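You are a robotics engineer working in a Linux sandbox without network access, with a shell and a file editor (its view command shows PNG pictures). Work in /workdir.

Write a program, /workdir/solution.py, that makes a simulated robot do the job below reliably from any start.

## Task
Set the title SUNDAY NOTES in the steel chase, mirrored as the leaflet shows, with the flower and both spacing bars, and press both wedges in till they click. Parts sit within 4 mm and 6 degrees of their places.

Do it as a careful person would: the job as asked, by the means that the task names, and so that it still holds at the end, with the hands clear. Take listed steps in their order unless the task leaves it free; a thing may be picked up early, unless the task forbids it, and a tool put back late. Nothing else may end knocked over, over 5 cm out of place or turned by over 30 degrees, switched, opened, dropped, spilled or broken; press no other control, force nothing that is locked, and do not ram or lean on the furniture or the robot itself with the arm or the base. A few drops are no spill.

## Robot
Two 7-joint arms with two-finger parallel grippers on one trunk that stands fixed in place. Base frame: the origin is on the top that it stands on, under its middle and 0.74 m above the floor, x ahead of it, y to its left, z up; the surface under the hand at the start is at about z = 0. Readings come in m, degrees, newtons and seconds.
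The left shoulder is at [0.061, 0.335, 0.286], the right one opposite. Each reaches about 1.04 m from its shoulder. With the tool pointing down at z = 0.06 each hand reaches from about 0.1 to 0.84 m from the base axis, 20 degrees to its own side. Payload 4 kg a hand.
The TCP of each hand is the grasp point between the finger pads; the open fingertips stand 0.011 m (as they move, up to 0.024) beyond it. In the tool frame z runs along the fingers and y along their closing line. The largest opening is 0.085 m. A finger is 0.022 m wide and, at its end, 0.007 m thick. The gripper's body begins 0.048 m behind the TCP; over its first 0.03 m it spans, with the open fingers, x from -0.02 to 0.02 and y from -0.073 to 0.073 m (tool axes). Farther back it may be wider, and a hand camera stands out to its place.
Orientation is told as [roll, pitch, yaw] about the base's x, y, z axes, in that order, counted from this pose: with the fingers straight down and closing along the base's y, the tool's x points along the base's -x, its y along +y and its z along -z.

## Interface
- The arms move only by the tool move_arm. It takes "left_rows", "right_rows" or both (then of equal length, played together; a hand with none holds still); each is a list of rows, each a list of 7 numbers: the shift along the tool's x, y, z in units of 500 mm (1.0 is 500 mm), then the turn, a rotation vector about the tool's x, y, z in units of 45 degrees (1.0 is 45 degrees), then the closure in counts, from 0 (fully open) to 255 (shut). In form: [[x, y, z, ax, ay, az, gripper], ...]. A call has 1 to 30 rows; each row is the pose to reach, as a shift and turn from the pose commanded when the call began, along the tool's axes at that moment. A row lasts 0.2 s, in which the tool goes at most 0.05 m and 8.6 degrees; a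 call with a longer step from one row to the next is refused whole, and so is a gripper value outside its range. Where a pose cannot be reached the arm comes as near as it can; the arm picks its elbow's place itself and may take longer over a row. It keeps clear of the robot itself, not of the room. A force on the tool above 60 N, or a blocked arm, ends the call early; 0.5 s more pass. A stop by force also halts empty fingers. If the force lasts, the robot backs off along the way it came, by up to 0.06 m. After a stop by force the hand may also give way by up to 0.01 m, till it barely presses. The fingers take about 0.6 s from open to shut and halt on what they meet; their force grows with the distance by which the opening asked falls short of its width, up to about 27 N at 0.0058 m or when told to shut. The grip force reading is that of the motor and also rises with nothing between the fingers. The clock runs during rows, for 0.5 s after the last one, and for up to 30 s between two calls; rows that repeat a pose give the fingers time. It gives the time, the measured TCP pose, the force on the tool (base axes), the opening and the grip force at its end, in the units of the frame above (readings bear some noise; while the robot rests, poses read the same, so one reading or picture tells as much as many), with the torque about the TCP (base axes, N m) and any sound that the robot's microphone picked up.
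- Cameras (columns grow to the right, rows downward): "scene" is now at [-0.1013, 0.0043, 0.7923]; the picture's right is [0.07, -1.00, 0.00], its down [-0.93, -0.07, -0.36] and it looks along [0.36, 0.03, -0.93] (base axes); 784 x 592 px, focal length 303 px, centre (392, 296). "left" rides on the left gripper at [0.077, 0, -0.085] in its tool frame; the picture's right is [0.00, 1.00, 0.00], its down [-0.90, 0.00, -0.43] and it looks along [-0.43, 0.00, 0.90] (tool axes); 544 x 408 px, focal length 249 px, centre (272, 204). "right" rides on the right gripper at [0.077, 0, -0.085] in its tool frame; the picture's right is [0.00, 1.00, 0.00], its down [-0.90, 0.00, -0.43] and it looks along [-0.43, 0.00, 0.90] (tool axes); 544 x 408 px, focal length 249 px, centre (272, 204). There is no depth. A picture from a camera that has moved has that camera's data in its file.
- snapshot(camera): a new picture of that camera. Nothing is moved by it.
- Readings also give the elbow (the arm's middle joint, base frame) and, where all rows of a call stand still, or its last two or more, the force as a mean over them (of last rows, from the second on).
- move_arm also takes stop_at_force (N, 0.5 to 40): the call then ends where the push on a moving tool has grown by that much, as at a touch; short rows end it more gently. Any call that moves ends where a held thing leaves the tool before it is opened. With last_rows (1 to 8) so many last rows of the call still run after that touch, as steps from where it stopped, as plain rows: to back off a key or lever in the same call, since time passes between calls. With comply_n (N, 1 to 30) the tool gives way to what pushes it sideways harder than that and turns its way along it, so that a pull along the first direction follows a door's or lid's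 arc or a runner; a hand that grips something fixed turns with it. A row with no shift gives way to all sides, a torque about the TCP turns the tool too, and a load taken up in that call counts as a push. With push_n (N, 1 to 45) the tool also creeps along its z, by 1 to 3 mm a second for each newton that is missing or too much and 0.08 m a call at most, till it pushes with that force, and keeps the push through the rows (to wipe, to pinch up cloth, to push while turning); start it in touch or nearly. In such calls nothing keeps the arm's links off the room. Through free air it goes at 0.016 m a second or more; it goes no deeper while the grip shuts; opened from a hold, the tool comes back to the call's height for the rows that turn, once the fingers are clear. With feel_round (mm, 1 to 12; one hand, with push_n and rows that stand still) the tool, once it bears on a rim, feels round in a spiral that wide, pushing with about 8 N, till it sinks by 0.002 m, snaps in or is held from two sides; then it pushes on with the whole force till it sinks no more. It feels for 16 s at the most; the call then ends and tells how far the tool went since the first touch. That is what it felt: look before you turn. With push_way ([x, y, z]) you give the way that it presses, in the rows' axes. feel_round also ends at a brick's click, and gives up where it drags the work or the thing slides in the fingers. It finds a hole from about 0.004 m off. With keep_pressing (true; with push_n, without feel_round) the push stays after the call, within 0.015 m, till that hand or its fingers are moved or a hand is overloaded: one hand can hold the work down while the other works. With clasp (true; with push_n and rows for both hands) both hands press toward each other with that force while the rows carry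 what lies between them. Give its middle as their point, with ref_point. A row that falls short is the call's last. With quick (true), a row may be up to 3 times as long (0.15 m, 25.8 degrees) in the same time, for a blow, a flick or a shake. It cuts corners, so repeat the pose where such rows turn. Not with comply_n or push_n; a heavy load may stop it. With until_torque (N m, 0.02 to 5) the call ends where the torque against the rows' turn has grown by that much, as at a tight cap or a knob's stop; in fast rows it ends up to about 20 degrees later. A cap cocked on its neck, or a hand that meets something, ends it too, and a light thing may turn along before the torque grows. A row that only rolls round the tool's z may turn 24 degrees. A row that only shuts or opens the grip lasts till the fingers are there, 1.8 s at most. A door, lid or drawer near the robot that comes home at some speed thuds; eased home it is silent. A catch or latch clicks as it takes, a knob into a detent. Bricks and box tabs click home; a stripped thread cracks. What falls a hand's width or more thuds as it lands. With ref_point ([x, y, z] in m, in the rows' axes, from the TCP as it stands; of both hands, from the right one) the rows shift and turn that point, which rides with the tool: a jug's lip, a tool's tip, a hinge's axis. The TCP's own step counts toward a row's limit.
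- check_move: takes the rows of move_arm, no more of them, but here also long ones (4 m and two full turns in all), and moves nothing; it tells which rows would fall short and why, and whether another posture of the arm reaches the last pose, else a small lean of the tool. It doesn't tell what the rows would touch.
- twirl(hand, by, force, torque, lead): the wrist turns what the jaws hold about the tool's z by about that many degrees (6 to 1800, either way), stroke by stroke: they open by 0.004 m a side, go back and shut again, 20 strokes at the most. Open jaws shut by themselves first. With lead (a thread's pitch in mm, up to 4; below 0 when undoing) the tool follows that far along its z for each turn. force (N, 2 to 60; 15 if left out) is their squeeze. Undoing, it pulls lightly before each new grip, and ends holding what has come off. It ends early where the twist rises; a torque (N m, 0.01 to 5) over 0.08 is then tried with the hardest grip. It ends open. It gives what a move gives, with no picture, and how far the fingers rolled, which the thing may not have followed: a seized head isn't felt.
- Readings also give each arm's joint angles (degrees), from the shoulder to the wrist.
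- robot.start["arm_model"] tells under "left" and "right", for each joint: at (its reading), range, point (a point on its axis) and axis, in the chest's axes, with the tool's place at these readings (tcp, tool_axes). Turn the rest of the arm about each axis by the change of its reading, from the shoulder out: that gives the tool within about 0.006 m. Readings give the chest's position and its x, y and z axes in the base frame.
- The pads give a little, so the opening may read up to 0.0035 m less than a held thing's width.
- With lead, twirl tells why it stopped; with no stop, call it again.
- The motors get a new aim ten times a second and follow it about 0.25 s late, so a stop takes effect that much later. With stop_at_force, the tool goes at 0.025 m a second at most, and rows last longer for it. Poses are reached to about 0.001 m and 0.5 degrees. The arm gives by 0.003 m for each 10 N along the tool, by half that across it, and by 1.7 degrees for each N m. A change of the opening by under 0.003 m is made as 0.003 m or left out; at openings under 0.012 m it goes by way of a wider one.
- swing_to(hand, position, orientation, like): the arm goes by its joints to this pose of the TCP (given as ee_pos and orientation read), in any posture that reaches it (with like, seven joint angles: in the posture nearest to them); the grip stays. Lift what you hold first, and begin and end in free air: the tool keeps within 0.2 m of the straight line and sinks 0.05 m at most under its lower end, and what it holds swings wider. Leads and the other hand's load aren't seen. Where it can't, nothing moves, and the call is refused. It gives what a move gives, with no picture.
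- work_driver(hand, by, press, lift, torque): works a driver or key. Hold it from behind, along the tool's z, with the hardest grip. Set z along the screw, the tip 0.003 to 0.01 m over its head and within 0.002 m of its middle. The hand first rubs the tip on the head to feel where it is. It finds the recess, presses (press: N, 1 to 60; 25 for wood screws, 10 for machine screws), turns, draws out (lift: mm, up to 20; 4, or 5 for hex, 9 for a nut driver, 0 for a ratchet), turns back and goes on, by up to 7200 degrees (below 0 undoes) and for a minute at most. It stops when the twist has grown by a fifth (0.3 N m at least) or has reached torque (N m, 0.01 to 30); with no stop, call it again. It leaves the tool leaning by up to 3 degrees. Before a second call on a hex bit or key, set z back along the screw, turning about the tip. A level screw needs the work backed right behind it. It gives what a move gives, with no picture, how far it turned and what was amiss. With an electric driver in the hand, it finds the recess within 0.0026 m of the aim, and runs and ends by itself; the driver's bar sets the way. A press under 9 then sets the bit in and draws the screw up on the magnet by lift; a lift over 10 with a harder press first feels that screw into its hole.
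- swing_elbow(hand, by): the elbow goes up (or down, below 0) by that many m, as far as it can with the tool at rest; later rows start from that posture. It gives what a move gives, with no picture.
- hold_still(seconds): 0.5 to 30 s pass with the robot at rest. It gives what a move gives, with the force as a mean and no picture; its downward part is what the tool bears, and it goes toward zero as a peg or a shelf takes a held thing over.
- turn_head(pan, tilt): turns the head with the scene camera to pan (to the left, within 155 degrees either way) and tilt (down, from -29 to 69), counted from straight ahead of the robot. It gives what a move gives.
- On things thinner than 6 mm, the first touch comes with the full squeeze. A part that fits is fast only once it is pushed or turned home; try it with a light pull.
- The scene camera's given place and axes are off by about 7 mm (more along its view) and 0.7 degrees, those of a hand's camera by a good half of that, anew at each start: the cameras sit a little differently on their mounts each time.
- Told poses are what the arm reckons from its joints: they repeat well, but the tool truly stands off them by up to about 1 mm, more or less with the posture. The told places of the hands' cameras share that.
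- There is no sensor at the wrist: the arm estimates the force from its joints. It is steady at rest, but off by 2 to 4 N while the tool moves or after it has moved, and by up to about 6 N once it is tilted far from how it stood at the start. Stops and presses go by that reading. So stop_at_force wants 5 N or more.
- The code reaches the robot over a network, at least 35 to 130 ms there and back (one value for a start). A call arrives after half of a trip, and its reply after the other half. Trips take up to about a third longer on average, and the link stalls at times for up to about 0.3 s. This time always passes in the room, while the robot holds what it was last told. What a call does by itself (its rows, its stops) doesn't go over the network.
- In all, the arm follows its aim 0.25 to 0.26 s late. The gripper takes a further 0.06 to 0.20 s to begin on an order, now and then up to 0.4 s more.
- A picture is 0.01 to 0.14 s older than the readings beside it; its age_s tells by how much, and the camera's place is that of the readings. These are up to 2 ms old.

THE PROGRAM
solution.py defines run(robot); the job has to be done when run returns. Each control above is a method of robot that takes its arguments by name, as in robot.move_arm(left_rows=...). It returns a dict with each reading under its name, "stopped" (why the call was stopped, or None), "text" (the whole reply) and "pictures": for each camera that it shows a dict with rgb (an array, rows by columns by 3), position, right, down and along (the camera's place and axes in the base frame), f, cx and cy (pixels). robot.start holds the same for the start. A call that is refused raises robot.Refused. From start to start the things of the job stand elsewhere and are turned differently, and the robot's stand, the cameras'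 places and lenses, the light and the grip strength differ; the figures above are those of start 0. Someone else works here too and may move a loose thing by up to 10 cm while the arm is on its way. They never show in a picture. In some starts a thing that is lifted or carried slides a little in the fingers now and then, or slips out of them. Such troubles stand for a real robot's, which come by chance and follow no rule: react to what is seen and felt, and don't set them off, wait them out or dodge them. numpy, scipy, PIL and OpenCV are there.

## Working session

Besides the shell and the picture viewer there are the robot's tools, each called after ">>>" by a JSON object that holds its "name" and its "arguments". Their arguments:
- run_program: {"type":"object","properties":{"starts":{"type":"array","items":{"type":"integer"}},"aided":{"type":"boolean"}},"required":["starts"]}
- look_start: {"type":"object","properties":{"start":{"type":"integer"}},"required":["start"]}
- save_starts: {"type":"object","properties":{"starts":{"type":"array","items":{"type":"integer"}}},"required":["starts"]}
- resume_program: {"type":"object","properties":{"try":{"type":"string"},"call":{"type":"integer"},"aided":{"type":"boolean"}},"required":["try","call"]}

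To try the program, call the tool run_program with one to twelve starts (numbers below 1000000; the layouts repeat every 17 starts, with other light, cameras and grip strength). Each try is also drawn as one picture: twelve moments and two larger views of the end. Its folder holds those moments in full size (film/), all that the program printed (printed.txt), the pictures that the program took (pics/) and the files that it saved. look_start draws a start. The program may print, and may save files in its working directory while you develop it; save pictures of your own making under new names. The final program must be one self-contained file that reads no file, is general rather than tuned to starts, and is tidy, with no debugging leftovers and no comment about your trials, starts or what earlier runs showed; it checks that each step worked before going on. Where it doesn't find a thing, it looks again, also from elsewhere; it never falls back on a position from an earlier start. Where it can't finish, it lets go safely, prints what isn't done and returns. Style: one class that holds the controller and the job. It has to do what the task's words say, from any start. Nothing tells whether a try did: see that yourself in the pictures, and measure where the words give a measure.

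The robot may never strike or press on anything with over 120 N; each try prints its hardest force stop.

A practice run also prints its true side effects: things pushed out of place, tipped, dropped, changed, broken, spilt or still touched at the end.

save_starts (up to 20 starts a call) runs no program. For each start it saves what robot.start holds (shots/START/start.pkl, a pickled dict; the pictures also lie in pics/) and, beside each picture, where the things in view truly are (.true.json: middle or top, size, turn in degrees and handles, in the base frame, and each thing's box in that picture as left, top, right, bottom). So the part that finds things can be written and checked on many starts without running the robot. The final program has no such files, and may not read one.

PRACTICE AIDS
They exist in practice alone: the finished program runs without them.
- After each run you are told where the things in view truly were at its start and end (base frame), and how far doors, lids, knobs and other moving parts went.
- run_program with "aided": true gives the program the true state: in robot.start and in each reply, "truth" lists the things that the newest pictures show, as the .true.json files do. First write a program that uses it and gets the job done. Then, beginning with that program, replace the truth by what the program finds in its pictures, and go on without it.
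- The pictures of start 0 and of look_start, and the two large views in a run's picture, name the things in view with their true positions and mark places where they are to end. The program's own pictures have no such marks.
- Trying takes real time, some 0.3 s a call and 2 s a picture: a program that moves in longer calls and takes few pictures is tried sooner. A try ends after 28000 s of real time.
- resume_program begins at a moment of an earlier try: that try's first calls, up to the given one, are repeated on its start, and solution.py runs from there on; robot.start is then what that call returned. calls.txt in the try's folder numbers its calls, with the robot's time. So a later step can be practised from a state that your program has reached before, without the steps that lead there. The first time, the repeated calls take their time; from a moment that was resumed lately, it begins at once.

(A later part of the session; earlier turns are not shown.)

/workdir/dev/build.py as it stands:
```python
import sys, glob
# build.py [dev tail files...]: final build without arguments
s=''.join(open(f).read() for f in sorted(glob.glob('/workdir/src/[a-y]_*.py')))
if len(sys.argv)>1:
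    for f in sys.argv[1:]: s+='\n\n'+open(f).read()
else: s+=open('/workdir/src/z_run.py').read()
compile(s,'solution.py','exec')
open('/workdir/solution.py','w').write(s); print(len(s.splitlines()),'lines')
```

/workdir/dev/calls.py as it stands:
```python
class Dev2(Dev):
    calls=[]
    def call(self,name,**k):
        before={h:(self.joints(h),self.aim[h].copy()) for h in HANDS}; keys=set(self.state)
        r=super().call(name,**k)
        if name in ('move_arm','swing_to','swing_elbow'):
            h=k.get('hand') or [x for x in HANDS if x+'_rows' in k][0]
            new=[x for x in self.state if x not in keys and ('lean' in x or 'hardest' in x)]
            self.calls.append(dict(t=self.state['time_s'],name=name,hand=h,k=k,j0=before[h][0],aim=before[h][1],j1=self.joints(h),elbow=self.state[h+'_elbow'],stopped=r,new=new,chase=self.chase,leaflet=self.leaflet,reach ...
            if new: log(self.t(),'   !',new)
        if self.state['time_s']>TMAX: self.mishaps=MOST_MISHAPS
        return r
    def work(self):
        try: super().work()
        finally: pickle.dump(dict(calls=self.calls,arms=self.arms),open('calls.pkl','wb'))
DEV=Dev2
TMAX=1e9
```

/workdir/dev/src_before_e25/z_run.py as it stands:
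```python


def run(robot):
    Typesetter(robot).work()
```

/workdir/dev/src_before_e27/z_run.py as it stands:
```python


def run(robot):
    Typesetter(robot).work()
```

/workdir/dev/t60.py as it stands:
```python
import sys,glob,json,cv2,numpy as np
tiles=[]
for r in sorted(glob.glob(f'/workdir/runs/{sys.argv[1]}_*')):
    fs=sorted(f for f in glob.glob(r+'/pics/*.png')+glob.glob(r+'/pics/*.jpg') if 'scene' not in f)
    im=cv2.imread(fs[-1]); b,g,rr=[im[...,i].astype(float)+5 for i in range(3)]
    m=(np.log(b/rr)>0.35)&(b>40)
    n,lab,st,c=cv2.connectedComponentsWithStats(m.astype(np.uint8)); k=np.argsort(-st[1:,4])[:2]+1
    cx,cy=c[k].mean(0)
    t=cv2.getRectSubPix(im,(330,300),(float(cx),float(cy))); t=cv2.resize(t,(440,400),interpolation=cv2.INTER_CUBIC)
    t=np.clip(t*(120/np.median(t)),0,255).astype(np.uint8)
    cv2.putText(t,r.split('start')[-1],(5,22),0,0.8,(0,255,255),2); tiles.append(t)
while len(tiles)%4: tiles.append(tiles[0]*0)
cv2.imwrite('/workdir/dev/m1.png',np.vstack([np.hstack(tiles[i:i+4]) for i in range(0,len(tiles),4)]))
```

View /workdir/dev/m1.png

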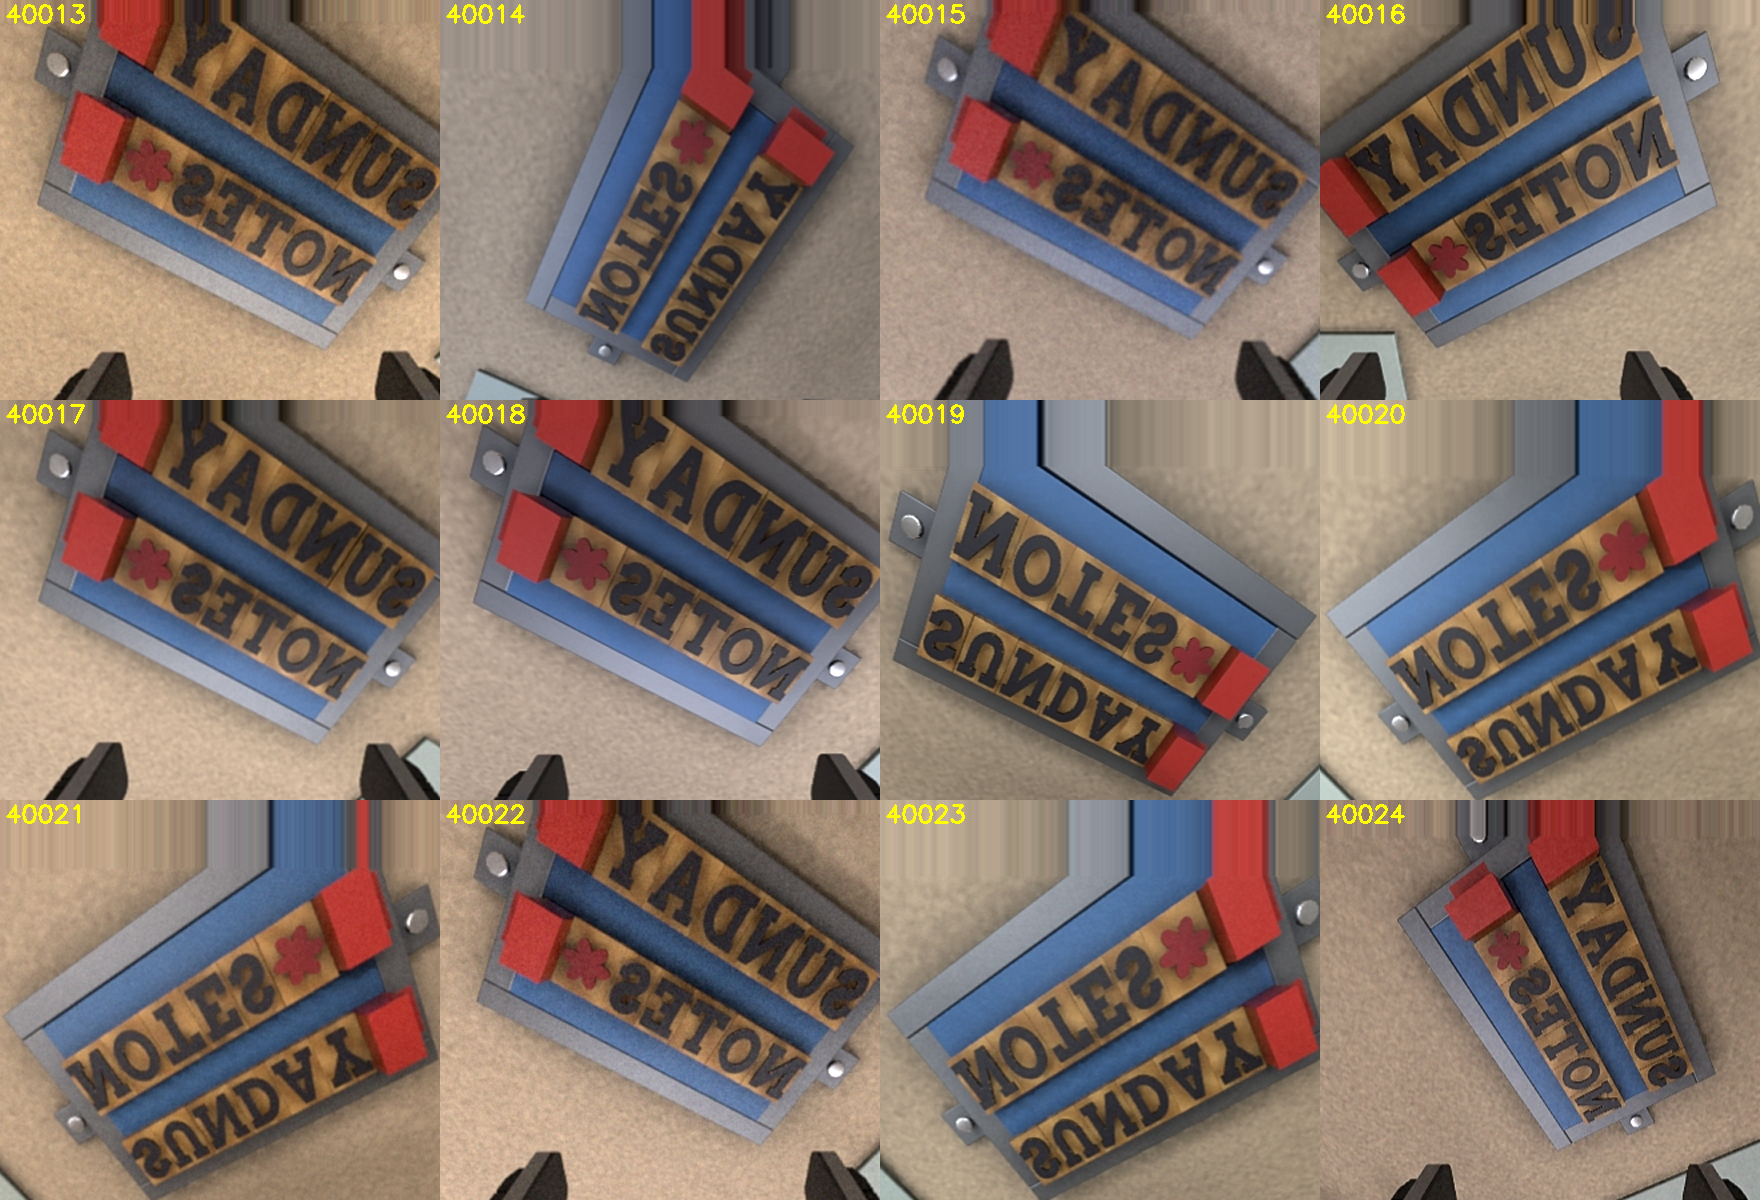

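>>> {"name": "run_program", "arguments": {"starts": [40025,40026,40027,40028,40029,52311,61877,73402,88115,90210,123456,777001]}}

```text
start 40025: the program ran to its end; ended at 849 s after 598 calls; force stops 0; side effects: none; picture: runs/074_start40025/film.png
truly, at the start (base frame, m): letter s block middle [0.215, -0.091, 0.012], turned 85.0 degrees; letter u block middle [0.484, -0.053, 0.012], turned -82.0 degrees; letter n block middle [0.038, 0.13, 0.012], turned 36.0 degrees; letter d block middle [0.712, 0.233, 0.012], turned 7.0 degrees; letter a block middle [0.944, 0.031, 0.012], turned 152.0 degrees; letter y block middle [0.221, -0.143, 0.012], turned -95.0 degrees; spacing bar middle [0.843, -0.178, 0.007], turned -61.0 degrees; letter n block middle [0.668, -0.085, 0.015], turned -148.0 degrees; letter o block middle [0.101, -0.071, 0.012], turned -64.0 degrees; letter t block middle [0.537, 0.022, 0.016], turned 37.0 degrees; letter e block middle [0.719, 0.083, 0.017], turned 111.0 degrees; letter s block middle [0.776, 0.046, 0.017], turned 112.0 degrees; flower block middle [0.252, 0.207, 0.012], turned -111.0 degrees; spacing bar middle [0.374, -0.067, 0.007], turned 72.0 degrees; locking wedge middle [0.567, -0.097, 0.009], turned -56.0 degrees; locking wedge middle [0.471, 0.21, 0.009], turned 122.0 degrees
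truly, at the end (base frame, m): letter s block middle [0.432, 0.01, 0.016], turned 180.0 degrees; letter u block middle [0.453, 0.01, 0.016], turned 180.0 degrees; letter n block middle [0.435, 0.06, 0.016], turned 180.0 degrees; letter d block middle [0.5, 0.01, 0.016], turned 180.0 degrees; letter a block middle [0.522, 0.01, 0.016], turned 180.0 degrees; letter y block middle [0.546, 0.01, 0.016], turned 180.0 degrees; spacing bar middle [0.5, 0.086, 0.011], turned 180.0 degrees; letter n block middle [0.477, 0.01, 0.016], turned 180.0 degrees; letter o block middle [0.459, 0.06, 0.016], turned 0.0 degrees; letter t block middle [0.482, 0.06, 0.016], turned 180.0 degrees; letter e block middle [0.503, 0.06, 0.016], turned -180.0 degrees; letter s block middle [0.522, 0.06, 0.016], turned -180.0 degrees; flower block middle [0.545, 0.06, 0.016], turned 0.0 degrees; spacing bar middle [0.5, 0.035, 0.011], turned 0.0 degrees; locking wedge middle [0.568, 0.011, 0.021], turned -180.0 degrees; locking wedge middle [0.568, 0.061, 0.021], turned 0.0 degrees
Trouble: stopped in row 4 (right hand): the held thing left the tool; the commanded pose is now the measured one
Trouble: stopped in row 8 (left hand): the held thing left the tool; the commanded pose is now the measured one
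The title is set, and both wedges have clicked.

start 40026: the program ran to its end; ended at 899 s after 610 calls; force stops 0; side effects: none; picture: runs/074_start40026/film.png
truly, at the start (base frame, m): letter s block middle [0.164, -0.047, 0.012], turned 82.0 degrees; letter u block middle [0.429, 0.102, 0.012], turned 83.0 degrees; letter n block middle [0.25, 0.004, 0.016], turned -22.0 degrees; letter d block middle [0.223, 0.487, 0.015], turned -78.0 degrees; letter a block middle [0.325, 0.176, 0.012], turned -96.0 degrees; letter y block middle [0.464, -0.068, 0.012], turned -25.0 degrees; spacing bar middle [0.526, 0.368, 0.007], turned 125.0 degrees; letter n block middle [0.313, 0.278, 0.015], turned -136.0 degrees; letter o block middle [0.403, -0.106, 0.012], turned 42.0 degrees; letter t block middle [0.387, -0.049, 0.012], turned -28.0 degrees; letter e block middle [0.423, 0.173, 0.012], turned -133.0 degrees; letter s block middle [0.161, 0.325, 0.015], turned 168.0 degrees; flower block middle [0.101, -0.115, 0.012], turned -137.0 degrees; spacing bar middle [0.449, -0.256, 0.007], turned 114.0 degrees; locking wedge middle [0.371, 0.038, 0.009], turned 18.0 degrees; locking wedge middle [0.104, 0.065, 0.009], turned 41.0 degrees
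truly, at the end (base frame, m): letter s block middle [0.29, -0.018, 0.016], turned -90.0 degrees; letter u block middle [0.29, 0.003, 0.016], turned -90.0 degrees; letter n block middle [0.29, 0.027, 0.016], turned -90.0 degrees; letter d block middle [0.29, 0.05, 0.016], turned -90.0 degrees; letter a block middle [0.29, 0.072, 0.016], turned -90.0 degrees; letter y block middle [0.29, 0.096, 0.016], turned -90.0 degrees; spacing bar middle [0.214, 0.05, 0.011], turned 90.0 degrees; letter n block middle [0.239, -0.015, 0.016], turned -90.0 degrees; letter o block middle [0.239, 0.009, 0.016], turned 90.0 degrees; letter t block middle [0.239, 0.032, 0.016], turned -90.0 degrees; letter e block middle [0.239, 0.053, 0.016], turned -90.0 degrees; letter s block middle [0.239, 0.073, 0.016], turned -90.0 degrees; flower block middle [0.239, 0.096, 0.016], turned -90.0 degrees; spacing bar middle [0.264, 0.05, 0.011], turned 90.0 degrees; locking wedge middle [0.289, 0.118, 0.021], turned 90.0 degrees; locking wedge middle [0.239, 0.118, 0.021], turned 90.0 degrees
Trouble: stopped in row 8 (right hand): the held thing left the tool; the commanded pose is now the measured one
Trouble: stopped in row 7 (right hand): the force on the tool changed by as much as was asked; the commanded pose now lies on the row's line, as far along as the tool got
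Trouble: the arm fell short
Trouble: the arm fell short
The title is set, and both wedges have clicked.

start 40027: the program ran to its end; ended at 760 s after 547 calls; force stops 0; side effects: none; picture: runs/074_start40027/film.png
truly, at the start (base frame, m): letter s block middle [0.238, -0.361, 0.017], turned 5.0 degrees; letter u block middle [0.305, -0.041, 0.016], turned 49.0 degrees; letter n block middle [0.229, -0.189, 0.012], turned -111.0 degrees; letter d block middle [0.196, 0.051, 0.012], turned -126.0 degrees; letter a block middle [0.297, 0.156, 0.017], turned 99.0 degrees; letter y block middle [0.445, -0.19, 0.012], turned 90.0 degrees; spacing bar middle [0.239, 0.366, 0.007], turned -167.0 degrees; letter n block middle [0.476, 0.257, 0.012], turned -86.0 degrees; letter o block middle [0.496, -0.052, 0.012], turned 13.0 degrees; letter t block middle [0.408, -0.09, 0.012], turned -4.0 degrees; letter e block middle [0.44, -0.031, 0.012], turned -126.0 degrees; letter s block middle [0.176, -0.106, 0.012], turned -13.0 degrees; flower block middle [0.497, -0.231, 0.012], turned -59.0 degrees; spacing bar middle [0.539, -0.33, 0.007], turned 135.0 degrees; locking wedge middle [0.114, 0.0, 0.009], turned 26.0 degrees; locking wedge middle [0.452, 0.078, 0.009], turned 179.0 degrees
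truly, at the end (base frame, m): letter s block middle [0.29, -0.028, 0.016], turned -90.0 degrees; letter u block middle [0.34, -0.097, 0.016], turned -90.0 degrees; letter n block middle [0.34, -0.073, 0.016], turned -90.0 degrees; letter d block middle [0.34, -0.05, 0.016], turned -90.0 degrees; letter a block middle [0.34, -0.027, 0.016], turned -90.0 degrees; letter y block middle [0.34, -0.003, 0.016], turned -90.0 degrees; spacing bar middle [0.315, -0.05, 0.011], turned 90.0 degrees; letter n block middle [0.29, -0.115, 0.016], turned -90.0 degrees; letter o block middle [0.29, -0.091, 0.016], turned 90.0 degrees; letter t block middle [0.29, -0.068, 0.016], turned -90.0 degrees; letter e block middle [0.29, -0.047, 0.016], turned -90.0 degrees; letter s block middle [0.34, -0.118, 0.016], turned -90.0 degrees; flower block middle [0.29, -0.005, 0.016], turned -90.0 degrees; spacing bar middle [0.264, -0.05, 0.011], turned -90.0 degrees; locking wedge middle [0.289, 0.018, 0.021], turned -90.0 degrees; locking wedge middle [0.339, 0.018, 0.021], turned 90.0 degrees
The title is set, and both wedges have clicked.

start 40028: the program ran to its end; ended at 760 s after 527 calls; force stops 0; side effects: none; picture: runs/074_start40028/film.png
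truly, at the start (base frame, m): letter s block middle [0.149, -0.142, 0.012], turned -26.0 degrees; letter u block middle [0.118, 0.257, 0.012], turned 32.0 degrees; letter n block middle [0.174, 0.077, 0.012], turned -7.0 degrees; letter d block middle [0.476, 0.138, 0.012], turned 57.0 degrees; letter a block middle [0.39, 0.379, 0.016], turned 138.0 degrees; letter y block middle [0.432, -0.136, 0.012], turned -82.0 degrees; spacing bar middle [0.416, 0.245, 0.007], turned -87.0 degrees; letter n block middle [0.423, 0.102, 0.012], turned 173.0 degrees; letter o block middle [0.294, -0.335, 0.017], turned -89.0 degrees; letter t block middle [0.5, -0.138, 0.012], turned -66.0 degrees; letter e block middle [0.32, 0.357, 0.017], turned 127.0 degrees; letter s block middle [0.354, -0.118, 0.012], turned 36.0 degrees; flower block middle [0.173, -0.015, 0.012], turned 84.0 degrees; spacing bar middle [0.522, -0.267, 0.007], turned 140.0 degrees; locking wedge middle [0.519, 0.277, 0.009], turned -144.0 degrees; locking wedge middle [0.443, 0.019, 0.009], turned -18.0 degrees
truly, at the end (base frame, m): letter s block middle [0.29, 0.023, 0.016], turned -90.0 degrees; letter u block middle [0.34, -0.047, 0.016], turned -90.0 degrees; letter n block middle [0.34, -0.022, 0.016], turned -90.0 degrees; letter d block middle [0.34, 0.001, 0.016], turned -90.0 degrees; letter a block middle [0.34, 0.024, 0.016], turned -90.0 degrees; letter y block middle [0.34, 0.047, 0.016], turned -90.0 degrees; spacing bar middle [0.315, 0.0, 0.011], turned 90.0 degrees; letter n block middle [0.29, -0.064, 0.016], turned -90.0 degrees; letter o block middle [0.29, -0.04, 0.016], turned 90.0 degrees; letter t block middle [0.29, -0.018, 0.016], turned -90.0 degrees; letter e block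 middle [0.29, 0.004, 0.016], turned -90.0 degrees; letter s block middle [0.34, -0.068, 0.016], turned -90.0 degrees; flower block middle [0.29, 0.046, 0.016], turned 90.0 degrees; spacing bar middle [0.264, 0.0, 0.011], turned 90.0 degrees; locking wedge middle [0.289, 0.068, 0.021], turned -90.0 degrees; locking wedge middle [0.339, 0.068, 0.021], turned -90.0 degrees
Trouble: the A does not sit in its place
The title is set, and both wedges have clicked.

start 40029: the program ran to its end; ended at 811 s after 552 calls; force stops 0; side effects: none; picture: runs/074_start40029/film.png
truly, at the start (base frame, m): letter s block middle [0.479, -0.058, 0.012], turned 136.0 degrees; letter u block middle [0.083, 0.205, 0.012], turned -23.0 degrees; letter n block middle [0.026, -0.162, 0.012], turned -42.0 degrees; letter d block middle [0.306, 0.424, 0.017], turned 113.0 degrees; letter a block middle [0.213, 0.38, 0.017], turned 5.0 degrees; letter y block middle [0.189, -0.034, 0.017], turned 87.0 degrees; spacing bar middle [0.26, 0.291, 0.007], turned 178.0 degrees; letter n block middle [0.403, 0.503, 0.012], turned -47.0 degrees; letter o block middle [0.139, 0.025, 0.012], turned 28.0 degrees; letter t block middle [0.24, 0.11, 0.016], turned 167.0 degrees; letter s block middle [0.119, 0.141, 0.012], turned 104.0 degrees; flower block middle [0.403, -0.026, 0.012], turned 2.0 degrees; spacing bar middle [0.33, -0.304, 0.007], turned -9.0 degrees; locking wedge middle [0.385, -0.166, 0.009], turned 31.0 degrees; locking wedge middle [0.076, 0.089, 0.009], turned 9.0 degrees; leaflet middle [0.6, 0.218, 0.133], turned -90.0 degrees
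truly, at the end (base frame, m): letter s block middle [0.29, 0.082, 0.016], turned -90.0 degrees; letter u block middle [0.29, 0.104, 0.016], turned -90.0 degrees; letter n block middle [0.24, 0.085, 0.016], turned -90.0 degrees; letter d block middle [0.29, 0.151, 0.016], turned -90.0 degrees; letter a block middle [0.29, 0.173, 0.016], turned -90.0 degrees; letter y block middle [0.29, 0.197, 0.016], turned -90.0 degrees; spacing bar middle [0.265, 0.15, 0.011], turned -90.0 degrees; letter n block middle [0.29, 0.128, 0.016], turned -90.0 degrees; letter o block middle [0.24, 0.109, 0.016], turned 90.0 degrees; letter t block middle [0.24, 0.132, 0.016], turned -90.0 degrees; letter e block middle [0.24, 0.153, 0.016], turned -90.0 degrees; letter s block middle [0.239, 0.172, 0.016], turned -90.0 degrees; flower block middle [0.239, 0.194, 0.016], turned -90.0 degrees; spacing bar middle [0.214, 0.15, 0.011], turned 90.0 degrees; locking wedge middle [0.239, 0.218, 0.021], turned 90.0 degrees; locking wedge middle [0.289, 0.218, 0.021], turned -90.0 degrees
The title is set, and both wedges have clicked.

start 52311: the program ran to its end; ended at 842 s after 568 calls; force stops 0; side effects: none; picture: runs/074_start52311/film.png
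truly, at the start (base frame, m): letter s block middle [0.214, 0.122, 0.017], turned -32.0 degrees; letter n block middle [0.33, -0.041, 0.017], turned -145.0 degrees; letter d block middle [0.237, 0.453, 0.015], turned -126.0 degrees; letter a block middle [0.36, 0.558, 0.017], turned -109.0 degrees; letter y block middle [0.066, 0.134, 0.012], turned -114.0 degrees; spacing bar middle [0.016, 0.625, 0.007], turned -102.0 degrees; letter n block middle [0.431, 0.582, 0.012], turned -97.0 degrees; letter o block middle [0.185, -0.021, 0.017], turned 96.0 degrees; letter t block middle [0.321, 0.14, 0.015], turned 167.0 degrees; letter e block middle [0.44, 0.36, 0.012], turned -94.0 degrees; flower block middle [0.275, -0.176, 0.012], turned 25.0 degrees; spacing bar middle [0.392, 0.077, 0.007], turned -102.0 degrees; locking wedge middle [0.38, 0.264, 0.009], turned 47.0 degrees; locking wedge middle [0.108, 0.224, 0.009], turned 127.0 degrees; leaflet middle [0.592, 0.358, 0.133], turned -93.0 degrees; type board middle [0.255, 0.025, 0.003], turned -90.0 degrees
truly, at the end (base frame, m): letter s block middle [0.29, 0.232, 0.016], turned -90.0 degrees; letter u block middle [0.29, 0.253, 0.016], turned -90.0 degrees; letter n block middle [0.239, 0.235, 0.016], turned -90.0 degrees; letter d block middle [0.289, 0.301, 0.016], turned -90.0 degrees; letter a block middle [0.289, 0.324, 0.016], turned -90.0 degrees; letter y block middle [0.289, 0.347, 0.016], turned -90.0 degrees; spacing bar middle [0.214, 0.3, 0.011], turned 90.0 degrees; letter n block middle [0.289, 0.278, 0.016], turned -90.0 degrees; letter o block middle [0.239, 0.259, 0.016], turned 90.0 degrees; letter t block middle [0.239, 0.282, 0.016], turned -90.0 degrees; letter e block middle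 [0.239, 0.303, 0.016], turned -90.0 degrees; letter s block middle [0.239, 0.322, 0.016], turned -90.0 degrees; flower block middle [0.239, 0.345, 0.016], turned -90.0 degrees; spacing bar middle [0.264, 0.3, 0.011], turned -90.0 degrees; locking wedge middle [0.239, 0.368, 0.021], turned 90.0 degrees; locking wedge middle [0.289, 0.368, 0.021], turned -90.0 degrees
The title is set, and both wedges have clicked.

start 61877: the program ran to its end; ended at 858 s after 610 calls; force stops 0; side effects: none; picture: runs/074_start61877/film.png
truly, at the start (base frame, m): letter s block middle [0.548, -0.07, 0.012], turned -100.0 degrees; letter u block middle [0.687, 0.239, 0.012], turned 116.0 degrees; letter n block middle [0.466, 0.001, 0.012], turned 1.0 degrees; letter d block middle [0.652, -0.064, 0.012], turned -75.0 degrees; letter a block middle [0.617, -0.137, 0.012], turned 26.0 degrees; letter y block middle [0.637, 0.048, 0.016], turned -19.0 degrees; spacing bar middle [0.841, 0.291, 0.007], turned 132.0 degrees; letter n block middle [0.964, -0.136, 0.012], turned -29.0 degrees; letter o block middle [0.533, -0.15, 0.012], turned 26.0 degrees; letter t block middle [0.618, 0.171, 0.012], turned -82.0 degrees; letter e block middle [0.579, 0.042, 0.016], turned 29.0 degrees; letter s block middle [0.819, -0.201, 0.012], turned 68.0 degrees; flower block middle [0.224, 0.219, 0.012], turned 14.0 degrees; spacing bar middle [0.34, -0.103, 0.007], turned 35.0 degrees; locking wedge middle [0.455, -0.081, 0.009], turned -91.0 degrees; locking wedge middle [0.713, -0.026, 0.009], turned 151.0 degrees
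truly, at the end (base frame, m): letter s block middle [0.532, 0.01, 0.016], turned 180.0 degrees; letter u block middle [0.553, 0.01, 0.016], turned 180.0 degrees; letter n block middle [0.577, 0.01, 0.016], turned 180.0 degrees; letter d block middle [0.601, 0.01, 0.016], turned 180.0 degrees; letter a block middle [0.623, 0.01, 0.016], turned -180.0 degrees; letter y block middle [0.646, 0.01, 0.016], turned 180.0 degrees; spacing bar middle [0.6, 0.035, 0.011], turned 0.0 degrees; letter n block middle [0.535, 0.06, 0.016], turned 180.0 degrees; letter o block middle [0.559, 0.06, 0.016], turned 180.0 degrees; letter t block middle [0.582, 0.06, 0.016], turned 180.0 degrees; letter e block middle [0.603, 0.06, 0.016], turned 180.0 degrees; letter s block middle [0.622, 0.06, 0.016], turned 180.0 degrees; flower block middle [0.645, 0.06, 0.016], turned 0.0 degrees; spacing bar middle [0.6, 0.086, 0.011], turned -180.0 degrees; locking wedge middle [0.668, 0.061, 0.021], turned 180.0 degrees; locking wedge middle [0.668, 0.011, 0.021], turned -180.0 degrees
Trouble: stopped in row 4 (right hand): the held thing left the tool; the commanded pose is now the measured one
Trouble: the bar is not in the right hand
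The title is set, and both wedges have clicked.

start 73402: the program ran to its end; ended at 796 s after 518 calls; force stops 0; side effects: none; picture: runs/074_start73402/film.png
truly, at the start (base frame, m): letter s block middle [0.497, 0.116, 0.012], turned 99.0 degrees; letter u block middle [0.136, 0.181, 0.012], turned 37.0 degrees; letter n block middle [0.198, 0.179, 0.012], turned 81.0 degrees; letter d block middle [0.454, 0.279, 0.012], turned -62.0 degrees; letter a block middle [0.408, 0.21, 0.012], turned 75.0 degrees; letter y block middle [0.11, 0.041, 0.012], turned -57.0 degrees; spacing bar middle [0.433, 0.414, 0.007], turned -95.0 degrees; letter o block middle [0.166, 0.098, 0.012], turned 46.0 degrees; letter t block middle [0.527, -0.125, 0.012], turned -139.0 degrees; letter s block middle [0.512, 0.416, 0.012], turned 120.0 degrees; flower block middle [0.4, -0.296, 0.012], turned -107.0 degrees; spacing bar middle [0.437, -0.115, 0.007], turned -90.0 degrees; locking wedge middle [0.485, 0.193, 0.009], turned -62.0 degrees; locking wedge middle [0.481, 0.0, 0.009], turned -84.0 degrees; leaflet middle [0.637, 0.133, 0.133], turned -92.0 degrees; type board middle [0.305, -0.125, 0.003], turned -90.0 degrees
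truly, at the end (base frame, m): letter s block middle [0.34, 0.082, 0.016], turned -90.0 degrees; letter u block middle [0.34, 0.103, 0.016], turned -90.0 degrees; letter n block middle [0.34, 0.127, 0.016], turned -90.0 degrees; letter d block middle [0.34, 0.15, 0.016], turned -90.0 degrees; letter a block middle [0.34, 0.173, 0.016], turned -90.0 degrees; letter y block middle [0.34, 0.196, 0.016], turned -90.0 degrees; spacing bar middle [0.314, 0.15, 0.011], turned 90.0 degrees; letter n block middle [0.289, 0.085, 0.016], turned -90.0 degrees; letter o block middle [0.289, 0.109, 0.016], turned 90.0 degrees; letter t block middle [0.289, 0.132, 0.016], turned -90.0 degrees; letter e block middle [0.289, 0.153, 0.016], turned -90.0 degrees; letter s block middle [0.289, 0.172, 0.016], turned -90.0 degrees; flower block middle [0.289, 0.194, 0.016], turned 90.0 degrees; spacing bar middle [0.264, 0.15, 0.011], turned -90.0 degrees; locking wedge middle [0.339, 0.218, 0.021], turned -90.0 degrees; locking wedge middle [0.289, 0.218, 0.021], turned -90.0 degrees
The title is set, and both wedges have clicked.

start 88115: the program ran to its end; ended at 713 s after 505 calls; force stops 0; side effects: none; picture: runs/074_start88115/film.png
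truly, at the start (base frame, m): letter s block middle [0.04, 0.109, 0.012], turned 32.0 degrees; letter u block middle [0.552, -0.065, 0.012], turned -77.0 degrees; letter n block middle [0.204, 0.02, 0.017], turned -73.0 degrees; letter d block middle [0.912, 0.028, 0.014], turned -61.0 degrees; letter a block middle [0.728, -0.07, 0.012], turned -80.0 degrees; letter y block middle [0.186, -0.068, 0.012], turned 46.0 degrees; spacing bar middle [0.658, 0.248, 0.007], turned 170.0 degrees; letter n block middle [0.813, 0.024, 0.017], turned -166.0 degrees; letter o block middle [0.361, -0.12, 0.012], turned 91.0 degrees; letter t block middle [0.545, -0.147, 0.012], turned 17.0 degrees; letter e block middle [0.745, 0.094, 0.017], turned -132.0 degrees; letter s block middle [0.87, -0.111, 0.012], turned -97.0 degrees; flower block middle [0.106, 0.025, 0.015], turned 114.0 degrees; spacing bar middle [0.359, -0.066, 0.007], turned 5.0 degrees; locking wedge middle [0.198, -0.131, 0.009], turned -134.0 degrees; locking wedge middle [0.616, 0.166, 0.009], turned -36.0 degrees
truly, at the end (base frame, m): letter s block middle [0.433, 0.01, 0.016], turned 180.0 degrees; letter u block middle [0.454, 0.01, 0.016], turned 180.0 degrees; letter n block middle [0.477, 0.01, 0.016], turned 180.0 degrees; letter d block middle [0.501, 0.01, 0.016], turned 180.0 degrees; letter a block middle [0.523, 0.01, 0.016], turned 180.0 degrees; letter y block middle [0.546, 0.01, 0.016], turned 180.0 degrees; spacing bar middle [0.5, 0.086, 0.011], turned 180.0 degrees; letter n block middle [0.435, 0.061, 0.016], turned 180.0 degrees; letter o block middle [0.459, 0.06, 0.016], turned 180.0 degrees; letter t block middle [0.482, 0.06, 0.016], turned 180.0 degrees; letter e block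 middle [0.504, 0.06, 0.016], turned 180.0 degrees; letter s block middle [0.523, 0.06, 0.016], turned 180.0 degrees; flower block middle [0.545, 0.06, 0.016], turned 0.0 degrees; spacing bar middle [0.5, 0.035, 0.011], turned 0.0 degrees; locking wedge middle [0.568, 0.061, 0.021], turned 180.0 degrees; locking wedge middle [0.568, 0.011, 0.021], turned 0.0 degrees
The title is set, and both wedges have clicked.

start 90210: the program ran to its end; ended at 870 s after 608 calls; force stops 0; side effects: none; picture: runs/074_start90210/film.png
truly, at the start (base frame, m): letter s block middle [0.164, -0.047, 0.012], turned 82.0 degrees; letter u block middle [0.429, 0.102, 0.012], turned 83.0 degrees; letter n block middle [0.25, 0.004, 0.016], turned -22.0 degrees; letter d block middle [0.223, 0.487, 0.015], turned -78.0 degrees; letter a block middle [0.325, 0.176, 0.012], turned -96.0 degrees; letter y block middle [0.464, -0.068, 0.012], turned -25.0 degrees; spacing bar middle [0.526, 0.368, 0.007], turned 125.0 degrees; letter n block middle [0.313, 0.278, 0.015], turned -136.0 degrees; letter o block middle [0.403, -0.106, 0.012], turned 42.0 degrees; letter t block middle [0.387, -0.049, 0.012], turned -28.0 degrees; letter e block middle [0.423, 0.173, 0.012], turned -133.0 degrees; letter s block middle [0.161, 0.325, 0.015], turned 168.0 degrees; flower block middle [0.101, -0.115, 0.012], turned -137.0 degrees; spacing bar middle [0.449, -0.256, 0.007], turned 114.0 degrees; locking wedge middle [0.371, 0.038, 0.009], turned 18.0 degrees; locking wedge middle [0.104, 0.065, 0.009], turned 41.0 degrees
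truly, at the end (base frame, m): letter s block middle [0.29, -0.018, 0.016], turned -90.0 degrees; letter u block middle [0.29, 0.003, 0.016], turned -90.0 degrees; letter n block middle [0.29, 0.028, 0.016], turned -90.0 degrees; letter d block middle [0.29, 0.051, 0.016], turned -90.0 degrees; letter a block middle [0.29, 0.073, 0.016], turned -90.0 degrees; letter y block middle [0.29, 0.096, 0.016], turned -90.0 degrees; spacing bar middle [0.214, 0.05, 0.011], turned 90.0 degrees; letter n block middle [0.24, -0.015, 0.016], turned -90.0 degrees; letter o block middle [0.24, 0.009, 0.016], turned -90.0 degrees; letter t block middle [0.24, 0.032, 0.016], turned -90.0 degrees; letter e block middle [0.24, 0.053, 0.016], turned -90.0 degrees; letter s block middle [0.239, 0.072, 0.016], turned -90.0 degrees; flower block middle [0.239, 0.095, 0.016], turned -90.0 degrees; spacing bar middle [0.265, 0.05, 0.011], turned 90.0 degrees; locking wedge middle [0.289, 0.118, 0.021], turned 90.0 degrees; locking wedge middle [0.239, 0.118, 0.021], turned 90.0 degrees
Trouble: the N does not sit in its place
Trouble: stopped in row 12 (left hand): the held thing left the tool; the commanded pose is now the measured one
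Trouble: the arm fell short
Trouble: the arm fell short
The title is set, and both wedges have clicked.

start 123456: the program ran to its end; ended at 896 s after 595 calls; force stops 0; side effects: none; picture: runs/074_start123456/film.png
truly, at the start (base frame, m): letter s block middle [0.214, 0.122, 0.017], turned -32.0 degrees; letter u block middle [0.25, 0.657, 0.017], turned -172.0 degrees; letter n block middle [0.33, -0.041, 0.017], turned -145.0 degrees; letter d block middle [0.237, 0.453, 0.015], turned -126.0 degrees; letter a block middle [0.36, 0.558, 0.017], turned -109.0 degrees; letter y block middle [0.066, 0.134, 0.012], turned -114.0 degrees; spacing bar middle [0.016, 0.625, 0.007], turned -102.0 degrees; letter n block middle [0.431, 0.582, 0.012], turned -97.0 degrees; letter o block middle [0.185, -0.021, 0.017], turned 96.0 degrees; letter t block middle [0.321, 0.14, 0.015], turned 167.0 degrees; letter e block middle [0.44, 0.36, 0.012], turned -94.0 degrees; flower block middle [0.275, -0.176, 0.012], turned 25.0 degrees; spacing bar middle [0.392, 0.077, 0.007], turned -102.0 degrees; locking wedge middle [0.38, 0.264, 0.009], turned 47.0 degrees; locking wedge middle [0.108, 0.224, 0.009], turned 127.0 degrees; type board middle [0.255, 0.025, 0.003], turned -90.0 degrees
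truly, at the end (base frame, m): letter s block middle [0.29, 0.232, 0.016], turned -90.0 degrees; letter u block middle [0.29, 0.253, 0.016], turned -90.0 degrees; letter n block middle [0.239, 0.237, 0.016], turned -90.0 degrees; letter d block middle [0.289, 0.301, 0.016], turned -90.0 degrees; letter a block middle [0.289, 0.324, 0.016], turned -90.0 degrees; letter y block middle [0.289, 0.347, 0.016], turned -90.0 degrees; spacing bar middle [0.214, 0.3, 0.011], turned 90.0 degrees; letter n block middle [0.289, 0.277, 0.016], turned -90.0 degrees; letter o block middle [0.239, 0.26, 0.016], turned 90.0 degrees; letter t block middle [0.239, 0.283, 0.016], turned -90.0 degrees; letter e block middle [0.239, 0.304, 0.016], turned -90.0 degrees; letter s block middle [0.239, 0.324, 0.016], turned -90.0 degrees; flower block middle [0.239, 0.346, 0.016], turned -90.0 degrees; spacing bar middle [0.264, 0.3, 0.011], turned -90.0 degrees; locking wedge middle [0.289, 0.368, 0.021], turned -90.0 degrees; locking wedge middle [0.239, 0.368, 0.021], turned -90.0 degrees
Trouble: stopped in row 14 (left hand): the held thing left the tool; the commanded pose is now the measured one
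Trouble: the bar is not in the right hand
The title is set, and both wedges have clicked.

start 777001: the program ran to its end; ended at 812 s after 588 calls; force stops 0; side effects: none; picture: runs/074_start777001/film.png
truly, at the start (base frame, m): letter s block middle [0.402, -0.26, 0.012], turned -78.0 degrees; letter u block middle [0.373, 0.348, 0.017], turned -49.0 degrees; letter n block middle [0.48, -0.253, 0.012], turned -48.0 degrees; letter d block middle [0.184, 0.243, 0.012], turned -2.0 degrees; letter a block middle [0.155, 0.305, 0.012], turned -126.0 degrees; letter y block middle [0.402, -0.014, 0.012], turned 11.0 degrees; spacing bar middle [0.509, 0.434, 0.007], turned 90.0 degrees; letter n block middle [0.335, 0.511, 0.017], turned -102.0 degrees; letter o block middle [0.462, 0.093, 0.012], turned 14.0 degrees; letter t block middle [0.3, 0.177, 0.016], turned -21.0 degrees; letter e block middle [0.402, 0.149, 0.012], turned -7.0 degrees; flower block middle [0.144, -0.005, 0.017], turned -55.0 degrees; spacing bar middle [0.51, -0.144, 0.007], turned -7.0 degrees; locking wedge middle [0.47, 0.169, 0.009], turned 146.0 degrees; locking wedge middle [0.466, 0.278, 0.009], turned -15.0 degrees; type board middle [0.19, -0.107, 0.003], turned -94.0 degrees
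truly, at the end (base frame, m): letter s block middle [0.34, 0.082, 0.016], turned -90.0 degrees; letter u block middle [0.34, 0.103, 0.016], turned -90.0 degrees; letter n block middle [0.29, 0.085, 0.016], turned -90.0 degrees; letter d block middle [0.34, 0.15, 0.016], turned -90.0 degrees; letter a block middle [0.34, 0.173, 0.016], turned -90.0 degrees; letter y block middle [0.34, 0.196, 0.016], turned -90.0 degrees; spacing bar middle [0.315, 0.15, 0.011], turned 90.0 degrees; letter n block middle [0.34, 0.127, 0.016], turned -90.0 degrees; letter o block middle [0.29, 0.109, 0.016], turned 90.0 degrees; letter t block middle [0.289, 0.132, 0.016], turned -90.0 degrees; letter e block middle [0.289, 0.153, 0.016], turned -90.0 degrees; letter s block middle [0.289, 0.172, 0.016], turned -90.0 degrees; flower block middle [0.289, 0.195, 0.016], turned -90.0 degrees; spacing bar middle [0.264, 0.15, 0.011], turned 90.0 degrees; locking wedge middle [0.339, 0.218, 0.021], turned 90.0 degrees; locking wedge middle [0.289, 0.218, 0.021], turned -90.0 degrees
Trouble: stopped in row 11 (right hand): the held thing left the tool; the commanded pose is now the measured one
Trouble: stopped in row 6 (left hand): the held thing left the tool; the commanded pose is now the measured one
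The title is set, and both wedges have clicked.
```

```bash
cd /workdir && python dev/t60.py 074 && ls runs/074_start40026 && head -5 runs/074_start40026/calls.txt && grep -n -i "short\|reach\|stop\|block" runs/074_start40026/calls.txt | grep -v "stop_at_force" | head -20
```

```text
calls.txt
film
film.png
pics
printed.txt
solution.py
1 4.9 s swing_to
2 7.2 s swing_to
3 9.3 s swing_to
4 9.5 s snapshot
5 12.2 s check_move
```

View /workdir/dev/m1.png

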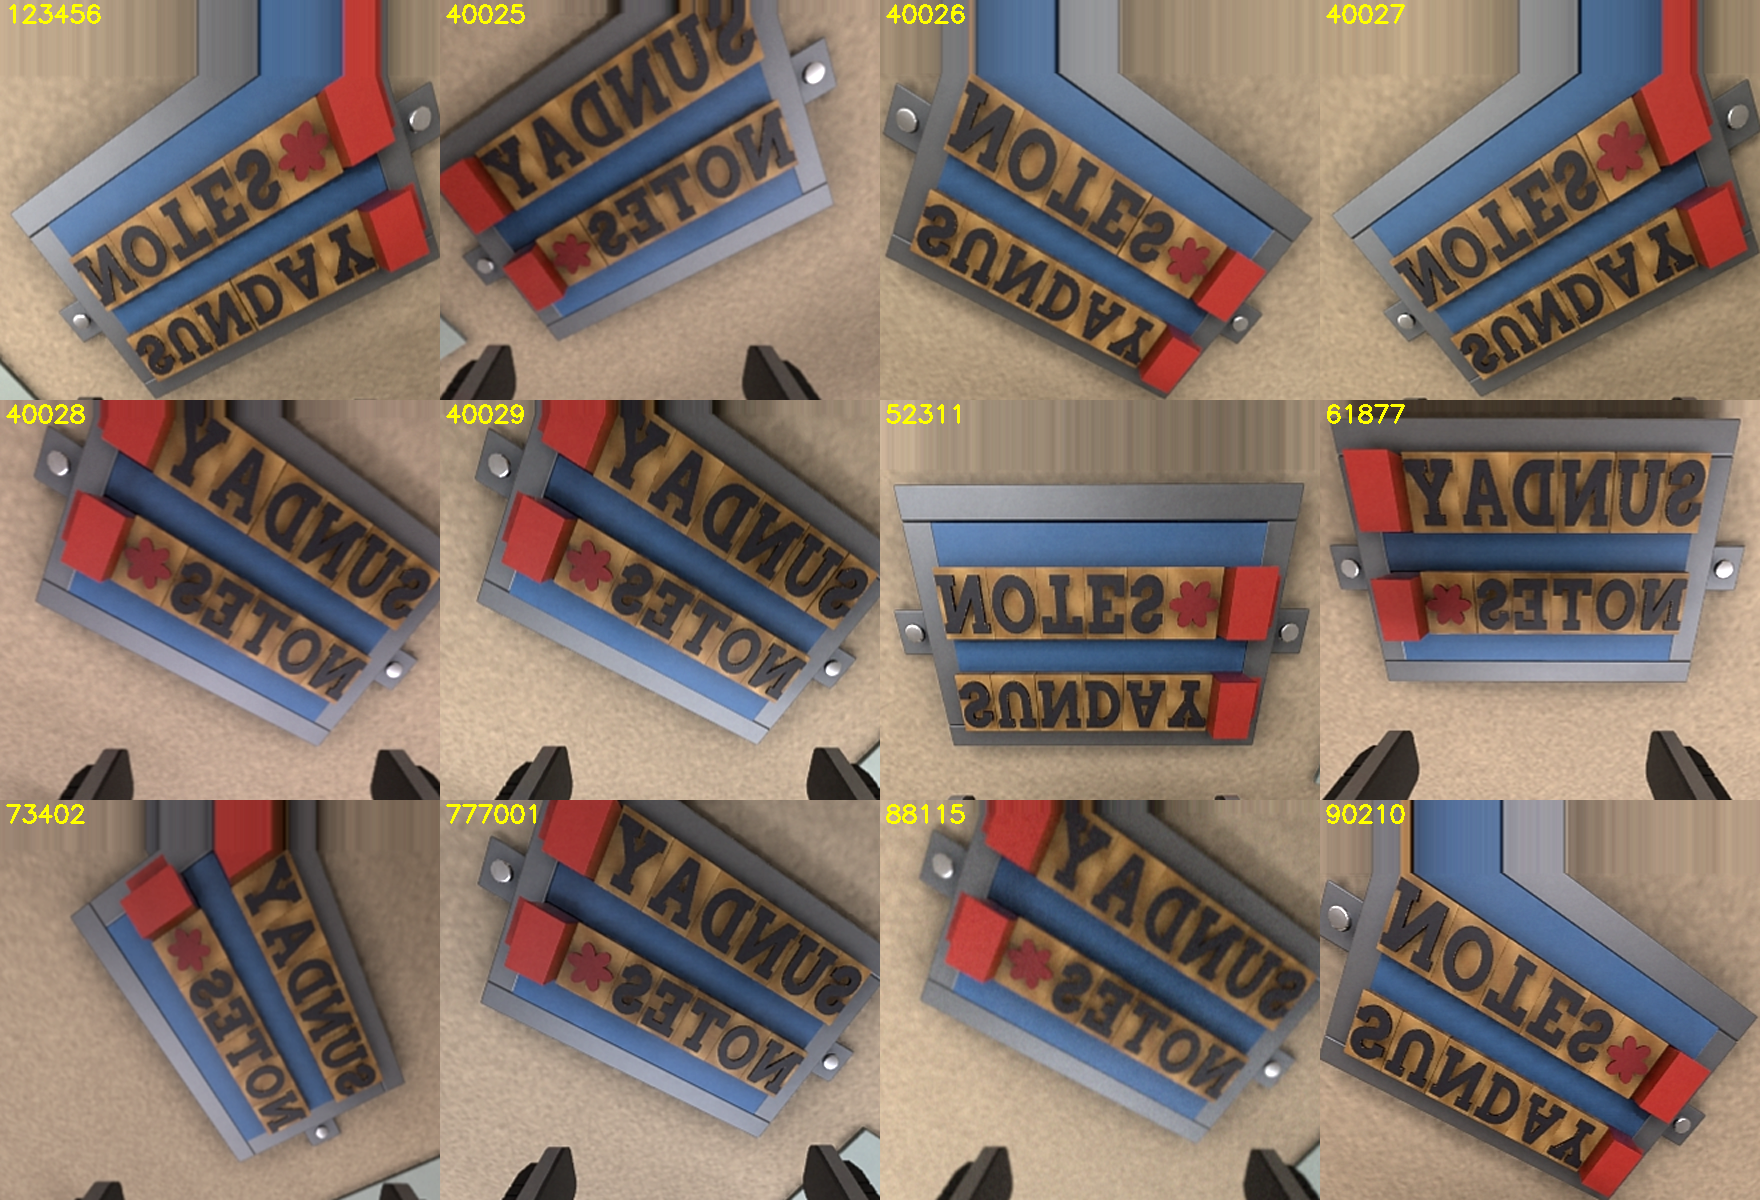

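```bash
cd /workdir && python dev/build.py dev/trace.py dev/calls.py
```

```text
2256 lines
```

>>> {"name": "run_program", "arguments": {"starts": [40026,90210], "aided": true}}

```text
start 40026: the program ran to its end; ended at 844 s after 567 calls; force stops 0; side effects: none; picture: runs/075_start40026/film.png
truly, at the start (base frame, m): letter s block middle [0.164, -0.047, 0.012], turned 82.0 degrees; letter u block middle [0.429, 0.102, 0.012], turned 83.0 degrees; letter n block middle [0.25, 0.004, 0.016], turned -22.0 degrees; letter d block middle [0.223, 0.487, 0.015], turned -78.0 degrees; letter a block middle [0.325, 0.176, 0.012], turned -96.0 degrees; letter y block middle [0.464, -0.068, 0.012], turned -25.0 degrees; spacing bar middle [0.526, 0.368, 0.007], turned 125.0 degrees; letter n block middle [0.313, 0.278, 0.015], turned -136.0 degrees; letter o block middle [0.403, -0.106, 0.012], turned 42.0 degrees; letter t block middle [0.387, -0.049, 0.012], turned -28.0 degrees; letter e block middle [0.423, 0.173, 0.012], turned -133.0 degrees; letter s block middle [0.161, 0.325, 0.015], turned 168.0 degrees; flower block middle [0.101, -0.115, 0.012], turned -137.0 degrees; spacing bar middle [0.449, -0.256, 0.007], turned 114.0 degrees; locking wedge middle [0.371, 0.038, 0.009], turned 18.0 degrees; locking wedge middle [0.104, 0.065, 0.009], turned 41.0 degrees
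truly, at the end (base frame, m): letter s block middle [0.29, -0.018, 0.016], turned -90.0 degrees; letter u block middle [0.29, 0.003, 0.016], turned -90.0 degrees; letter n block middle [0.29, 0.027, 0.016], turned -90.0 degrees; letter d block middle [0.29, 0.051, 0.016], turned -90.0 degrees; letter a block middle [0.29, 0.073, 0.016], turned -90.0 degrees; letter y block middle [0.29, 0.097, 0.016], turned -90.0 degrees; spacing bar middle [0.214, 0.05, 0.011], turned 90.0 degrees; letter n block middle [0.24, -0.015, 0.016], turned -90.0 degrees; letter o block middle [0.24, 0.009, 0.016], turned 90.0 degrees; letter t block middle [0.24, 0.032, 0.016], turned -90.0 degrees; letter e block middle [0.24, 0.053, 0.016], turned -90.0 degrees; letter s block middle [0.24, 0.072, 0.016], turned -90.0 degrees; flower block middle [0.24, 0.096, 0.016], turned -90.0 degrees; spacing bar middle [0.265, 0.05, 0.011], turned 90.0 degrees; locking wedge middle [0.289, 0.118, 0.021], turned 90.0 degrees; locking wedge middle [0.239, 0.118, 0.021], turned 90.0 degrees
Trouble: the arm fell short
Trouble: the arm fell short
The title is set, and both wedges have clicked.
truth of 16 worst mm/yaw/tilt [2.1 0.  0. ] clicks 2
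seated 16 time  844 pictures 109 cpu 120

start 90210: the program ran to its end; ended at 874 s after 597 calls; force stops 0; side effects: none; picture: runs/075_start90210/film.png
truly, at the start (base frame, m): letter s block middle [0.164, -0.047, 0.012], turned 82.0 degrees; letter u block middle [0.429, 0.102, 0.012], turned 83.0 degrees; letter n block middle [0.25, 0.004, 0.016], turned -22.0 degrees; letter d block middle [0.223, 0.487, 0.015], turned -78.0 degrees; letter a block middle [0.325, 0.176, 0.012], turned -96.0 degrees; letter y block middle [0.464, -0.068, 0.012], turned -25.0 degrees; spacing bar middle [0.526, 0.368, 0.007], turned 125.0 degrees; letter n block middle [0.313, 0.278, 0.015], turned -136.0 degrees; letter o block middle [0.403, -0.106, 0.012], turned 42.0 degrees; letter t block middle [0.387, -0.049, 0.012], turned -28.0 degrees; letter e block middle [0.423, 0.173, 0.012], turned -133.0 degrees; letter s block middle [0.161, 0.325, 0.015], turned 168.0 degrees; flower block middle [0.101, -0.115, 0.012], turned -137.0 degrees; spacing bar middle [0.449, -0.256, 0.007], turned 114.0 degrees; locking wedge middle [0.371, 0.038, 0.009], turned 18.0 degrees; locking wedge middle [0.104, 0.065, 0.009], turned 41.0 degrees
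truly, at the end (base frame, m): letter s block middle [0.29, -0.018, 0.016], turned -90.0 degrees; letter u block middle [0.29, 0.003, 0.016], turned -90.0 degrees; letter n block middle [0.29, 0.027, 0.016], turned -90.0 degrees; letter d block middle [0.29, 0.05, 0.016], turned -90.0 degrees; letter a block middle [0.29, 0.073, 0.016], turned -90.0 degrees; letter y block middle [0.29, 0.096, 0.016], turned -90.0 degrees; spacing bar middle [0.214, 0.05, 0.011], turned 90.0 degrees; letter n block middle [0.24, -0.014, 0.016], turned -90.0 degrees; letter o block middle [0.24, 0.01, 0.016], turned 90.0 degrees; letter t block middle [0.24, 0.032, 0.016], turned -90.0 degrees; letter e block middle [0.24, 0.054, 0.016], turned -90.0 degrees; letter s block middle [0.24, 0.073, 0.016], turned -90.0 degrees; flower block middle [0.239, 0.096, 0.016], turned -90.0 degrees; spacing bar middle [0.265, 0.05, 0.011], turned 90.0 degrees; locking wedge middle [0.289, 0.118, 0.021], turned 90.0 degrees; locking wedge middle [0.239, 0.118, 0.021], turned 89.0 degrees
Trouble: the bar is not in the left hand
Trouble: the arm fell short
Trouble: the arm fell short
Trouble: stopped in row 20 (left hand): the held thing left the tool; the commanded pose is now the measured one
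The title is set, and both wedges have clicked.
truth of 16 worst mm/yaw/tilt [2.6 0.7 0. ] clicks 2
seated 16 time  874 pictures 116 cpu 133
```

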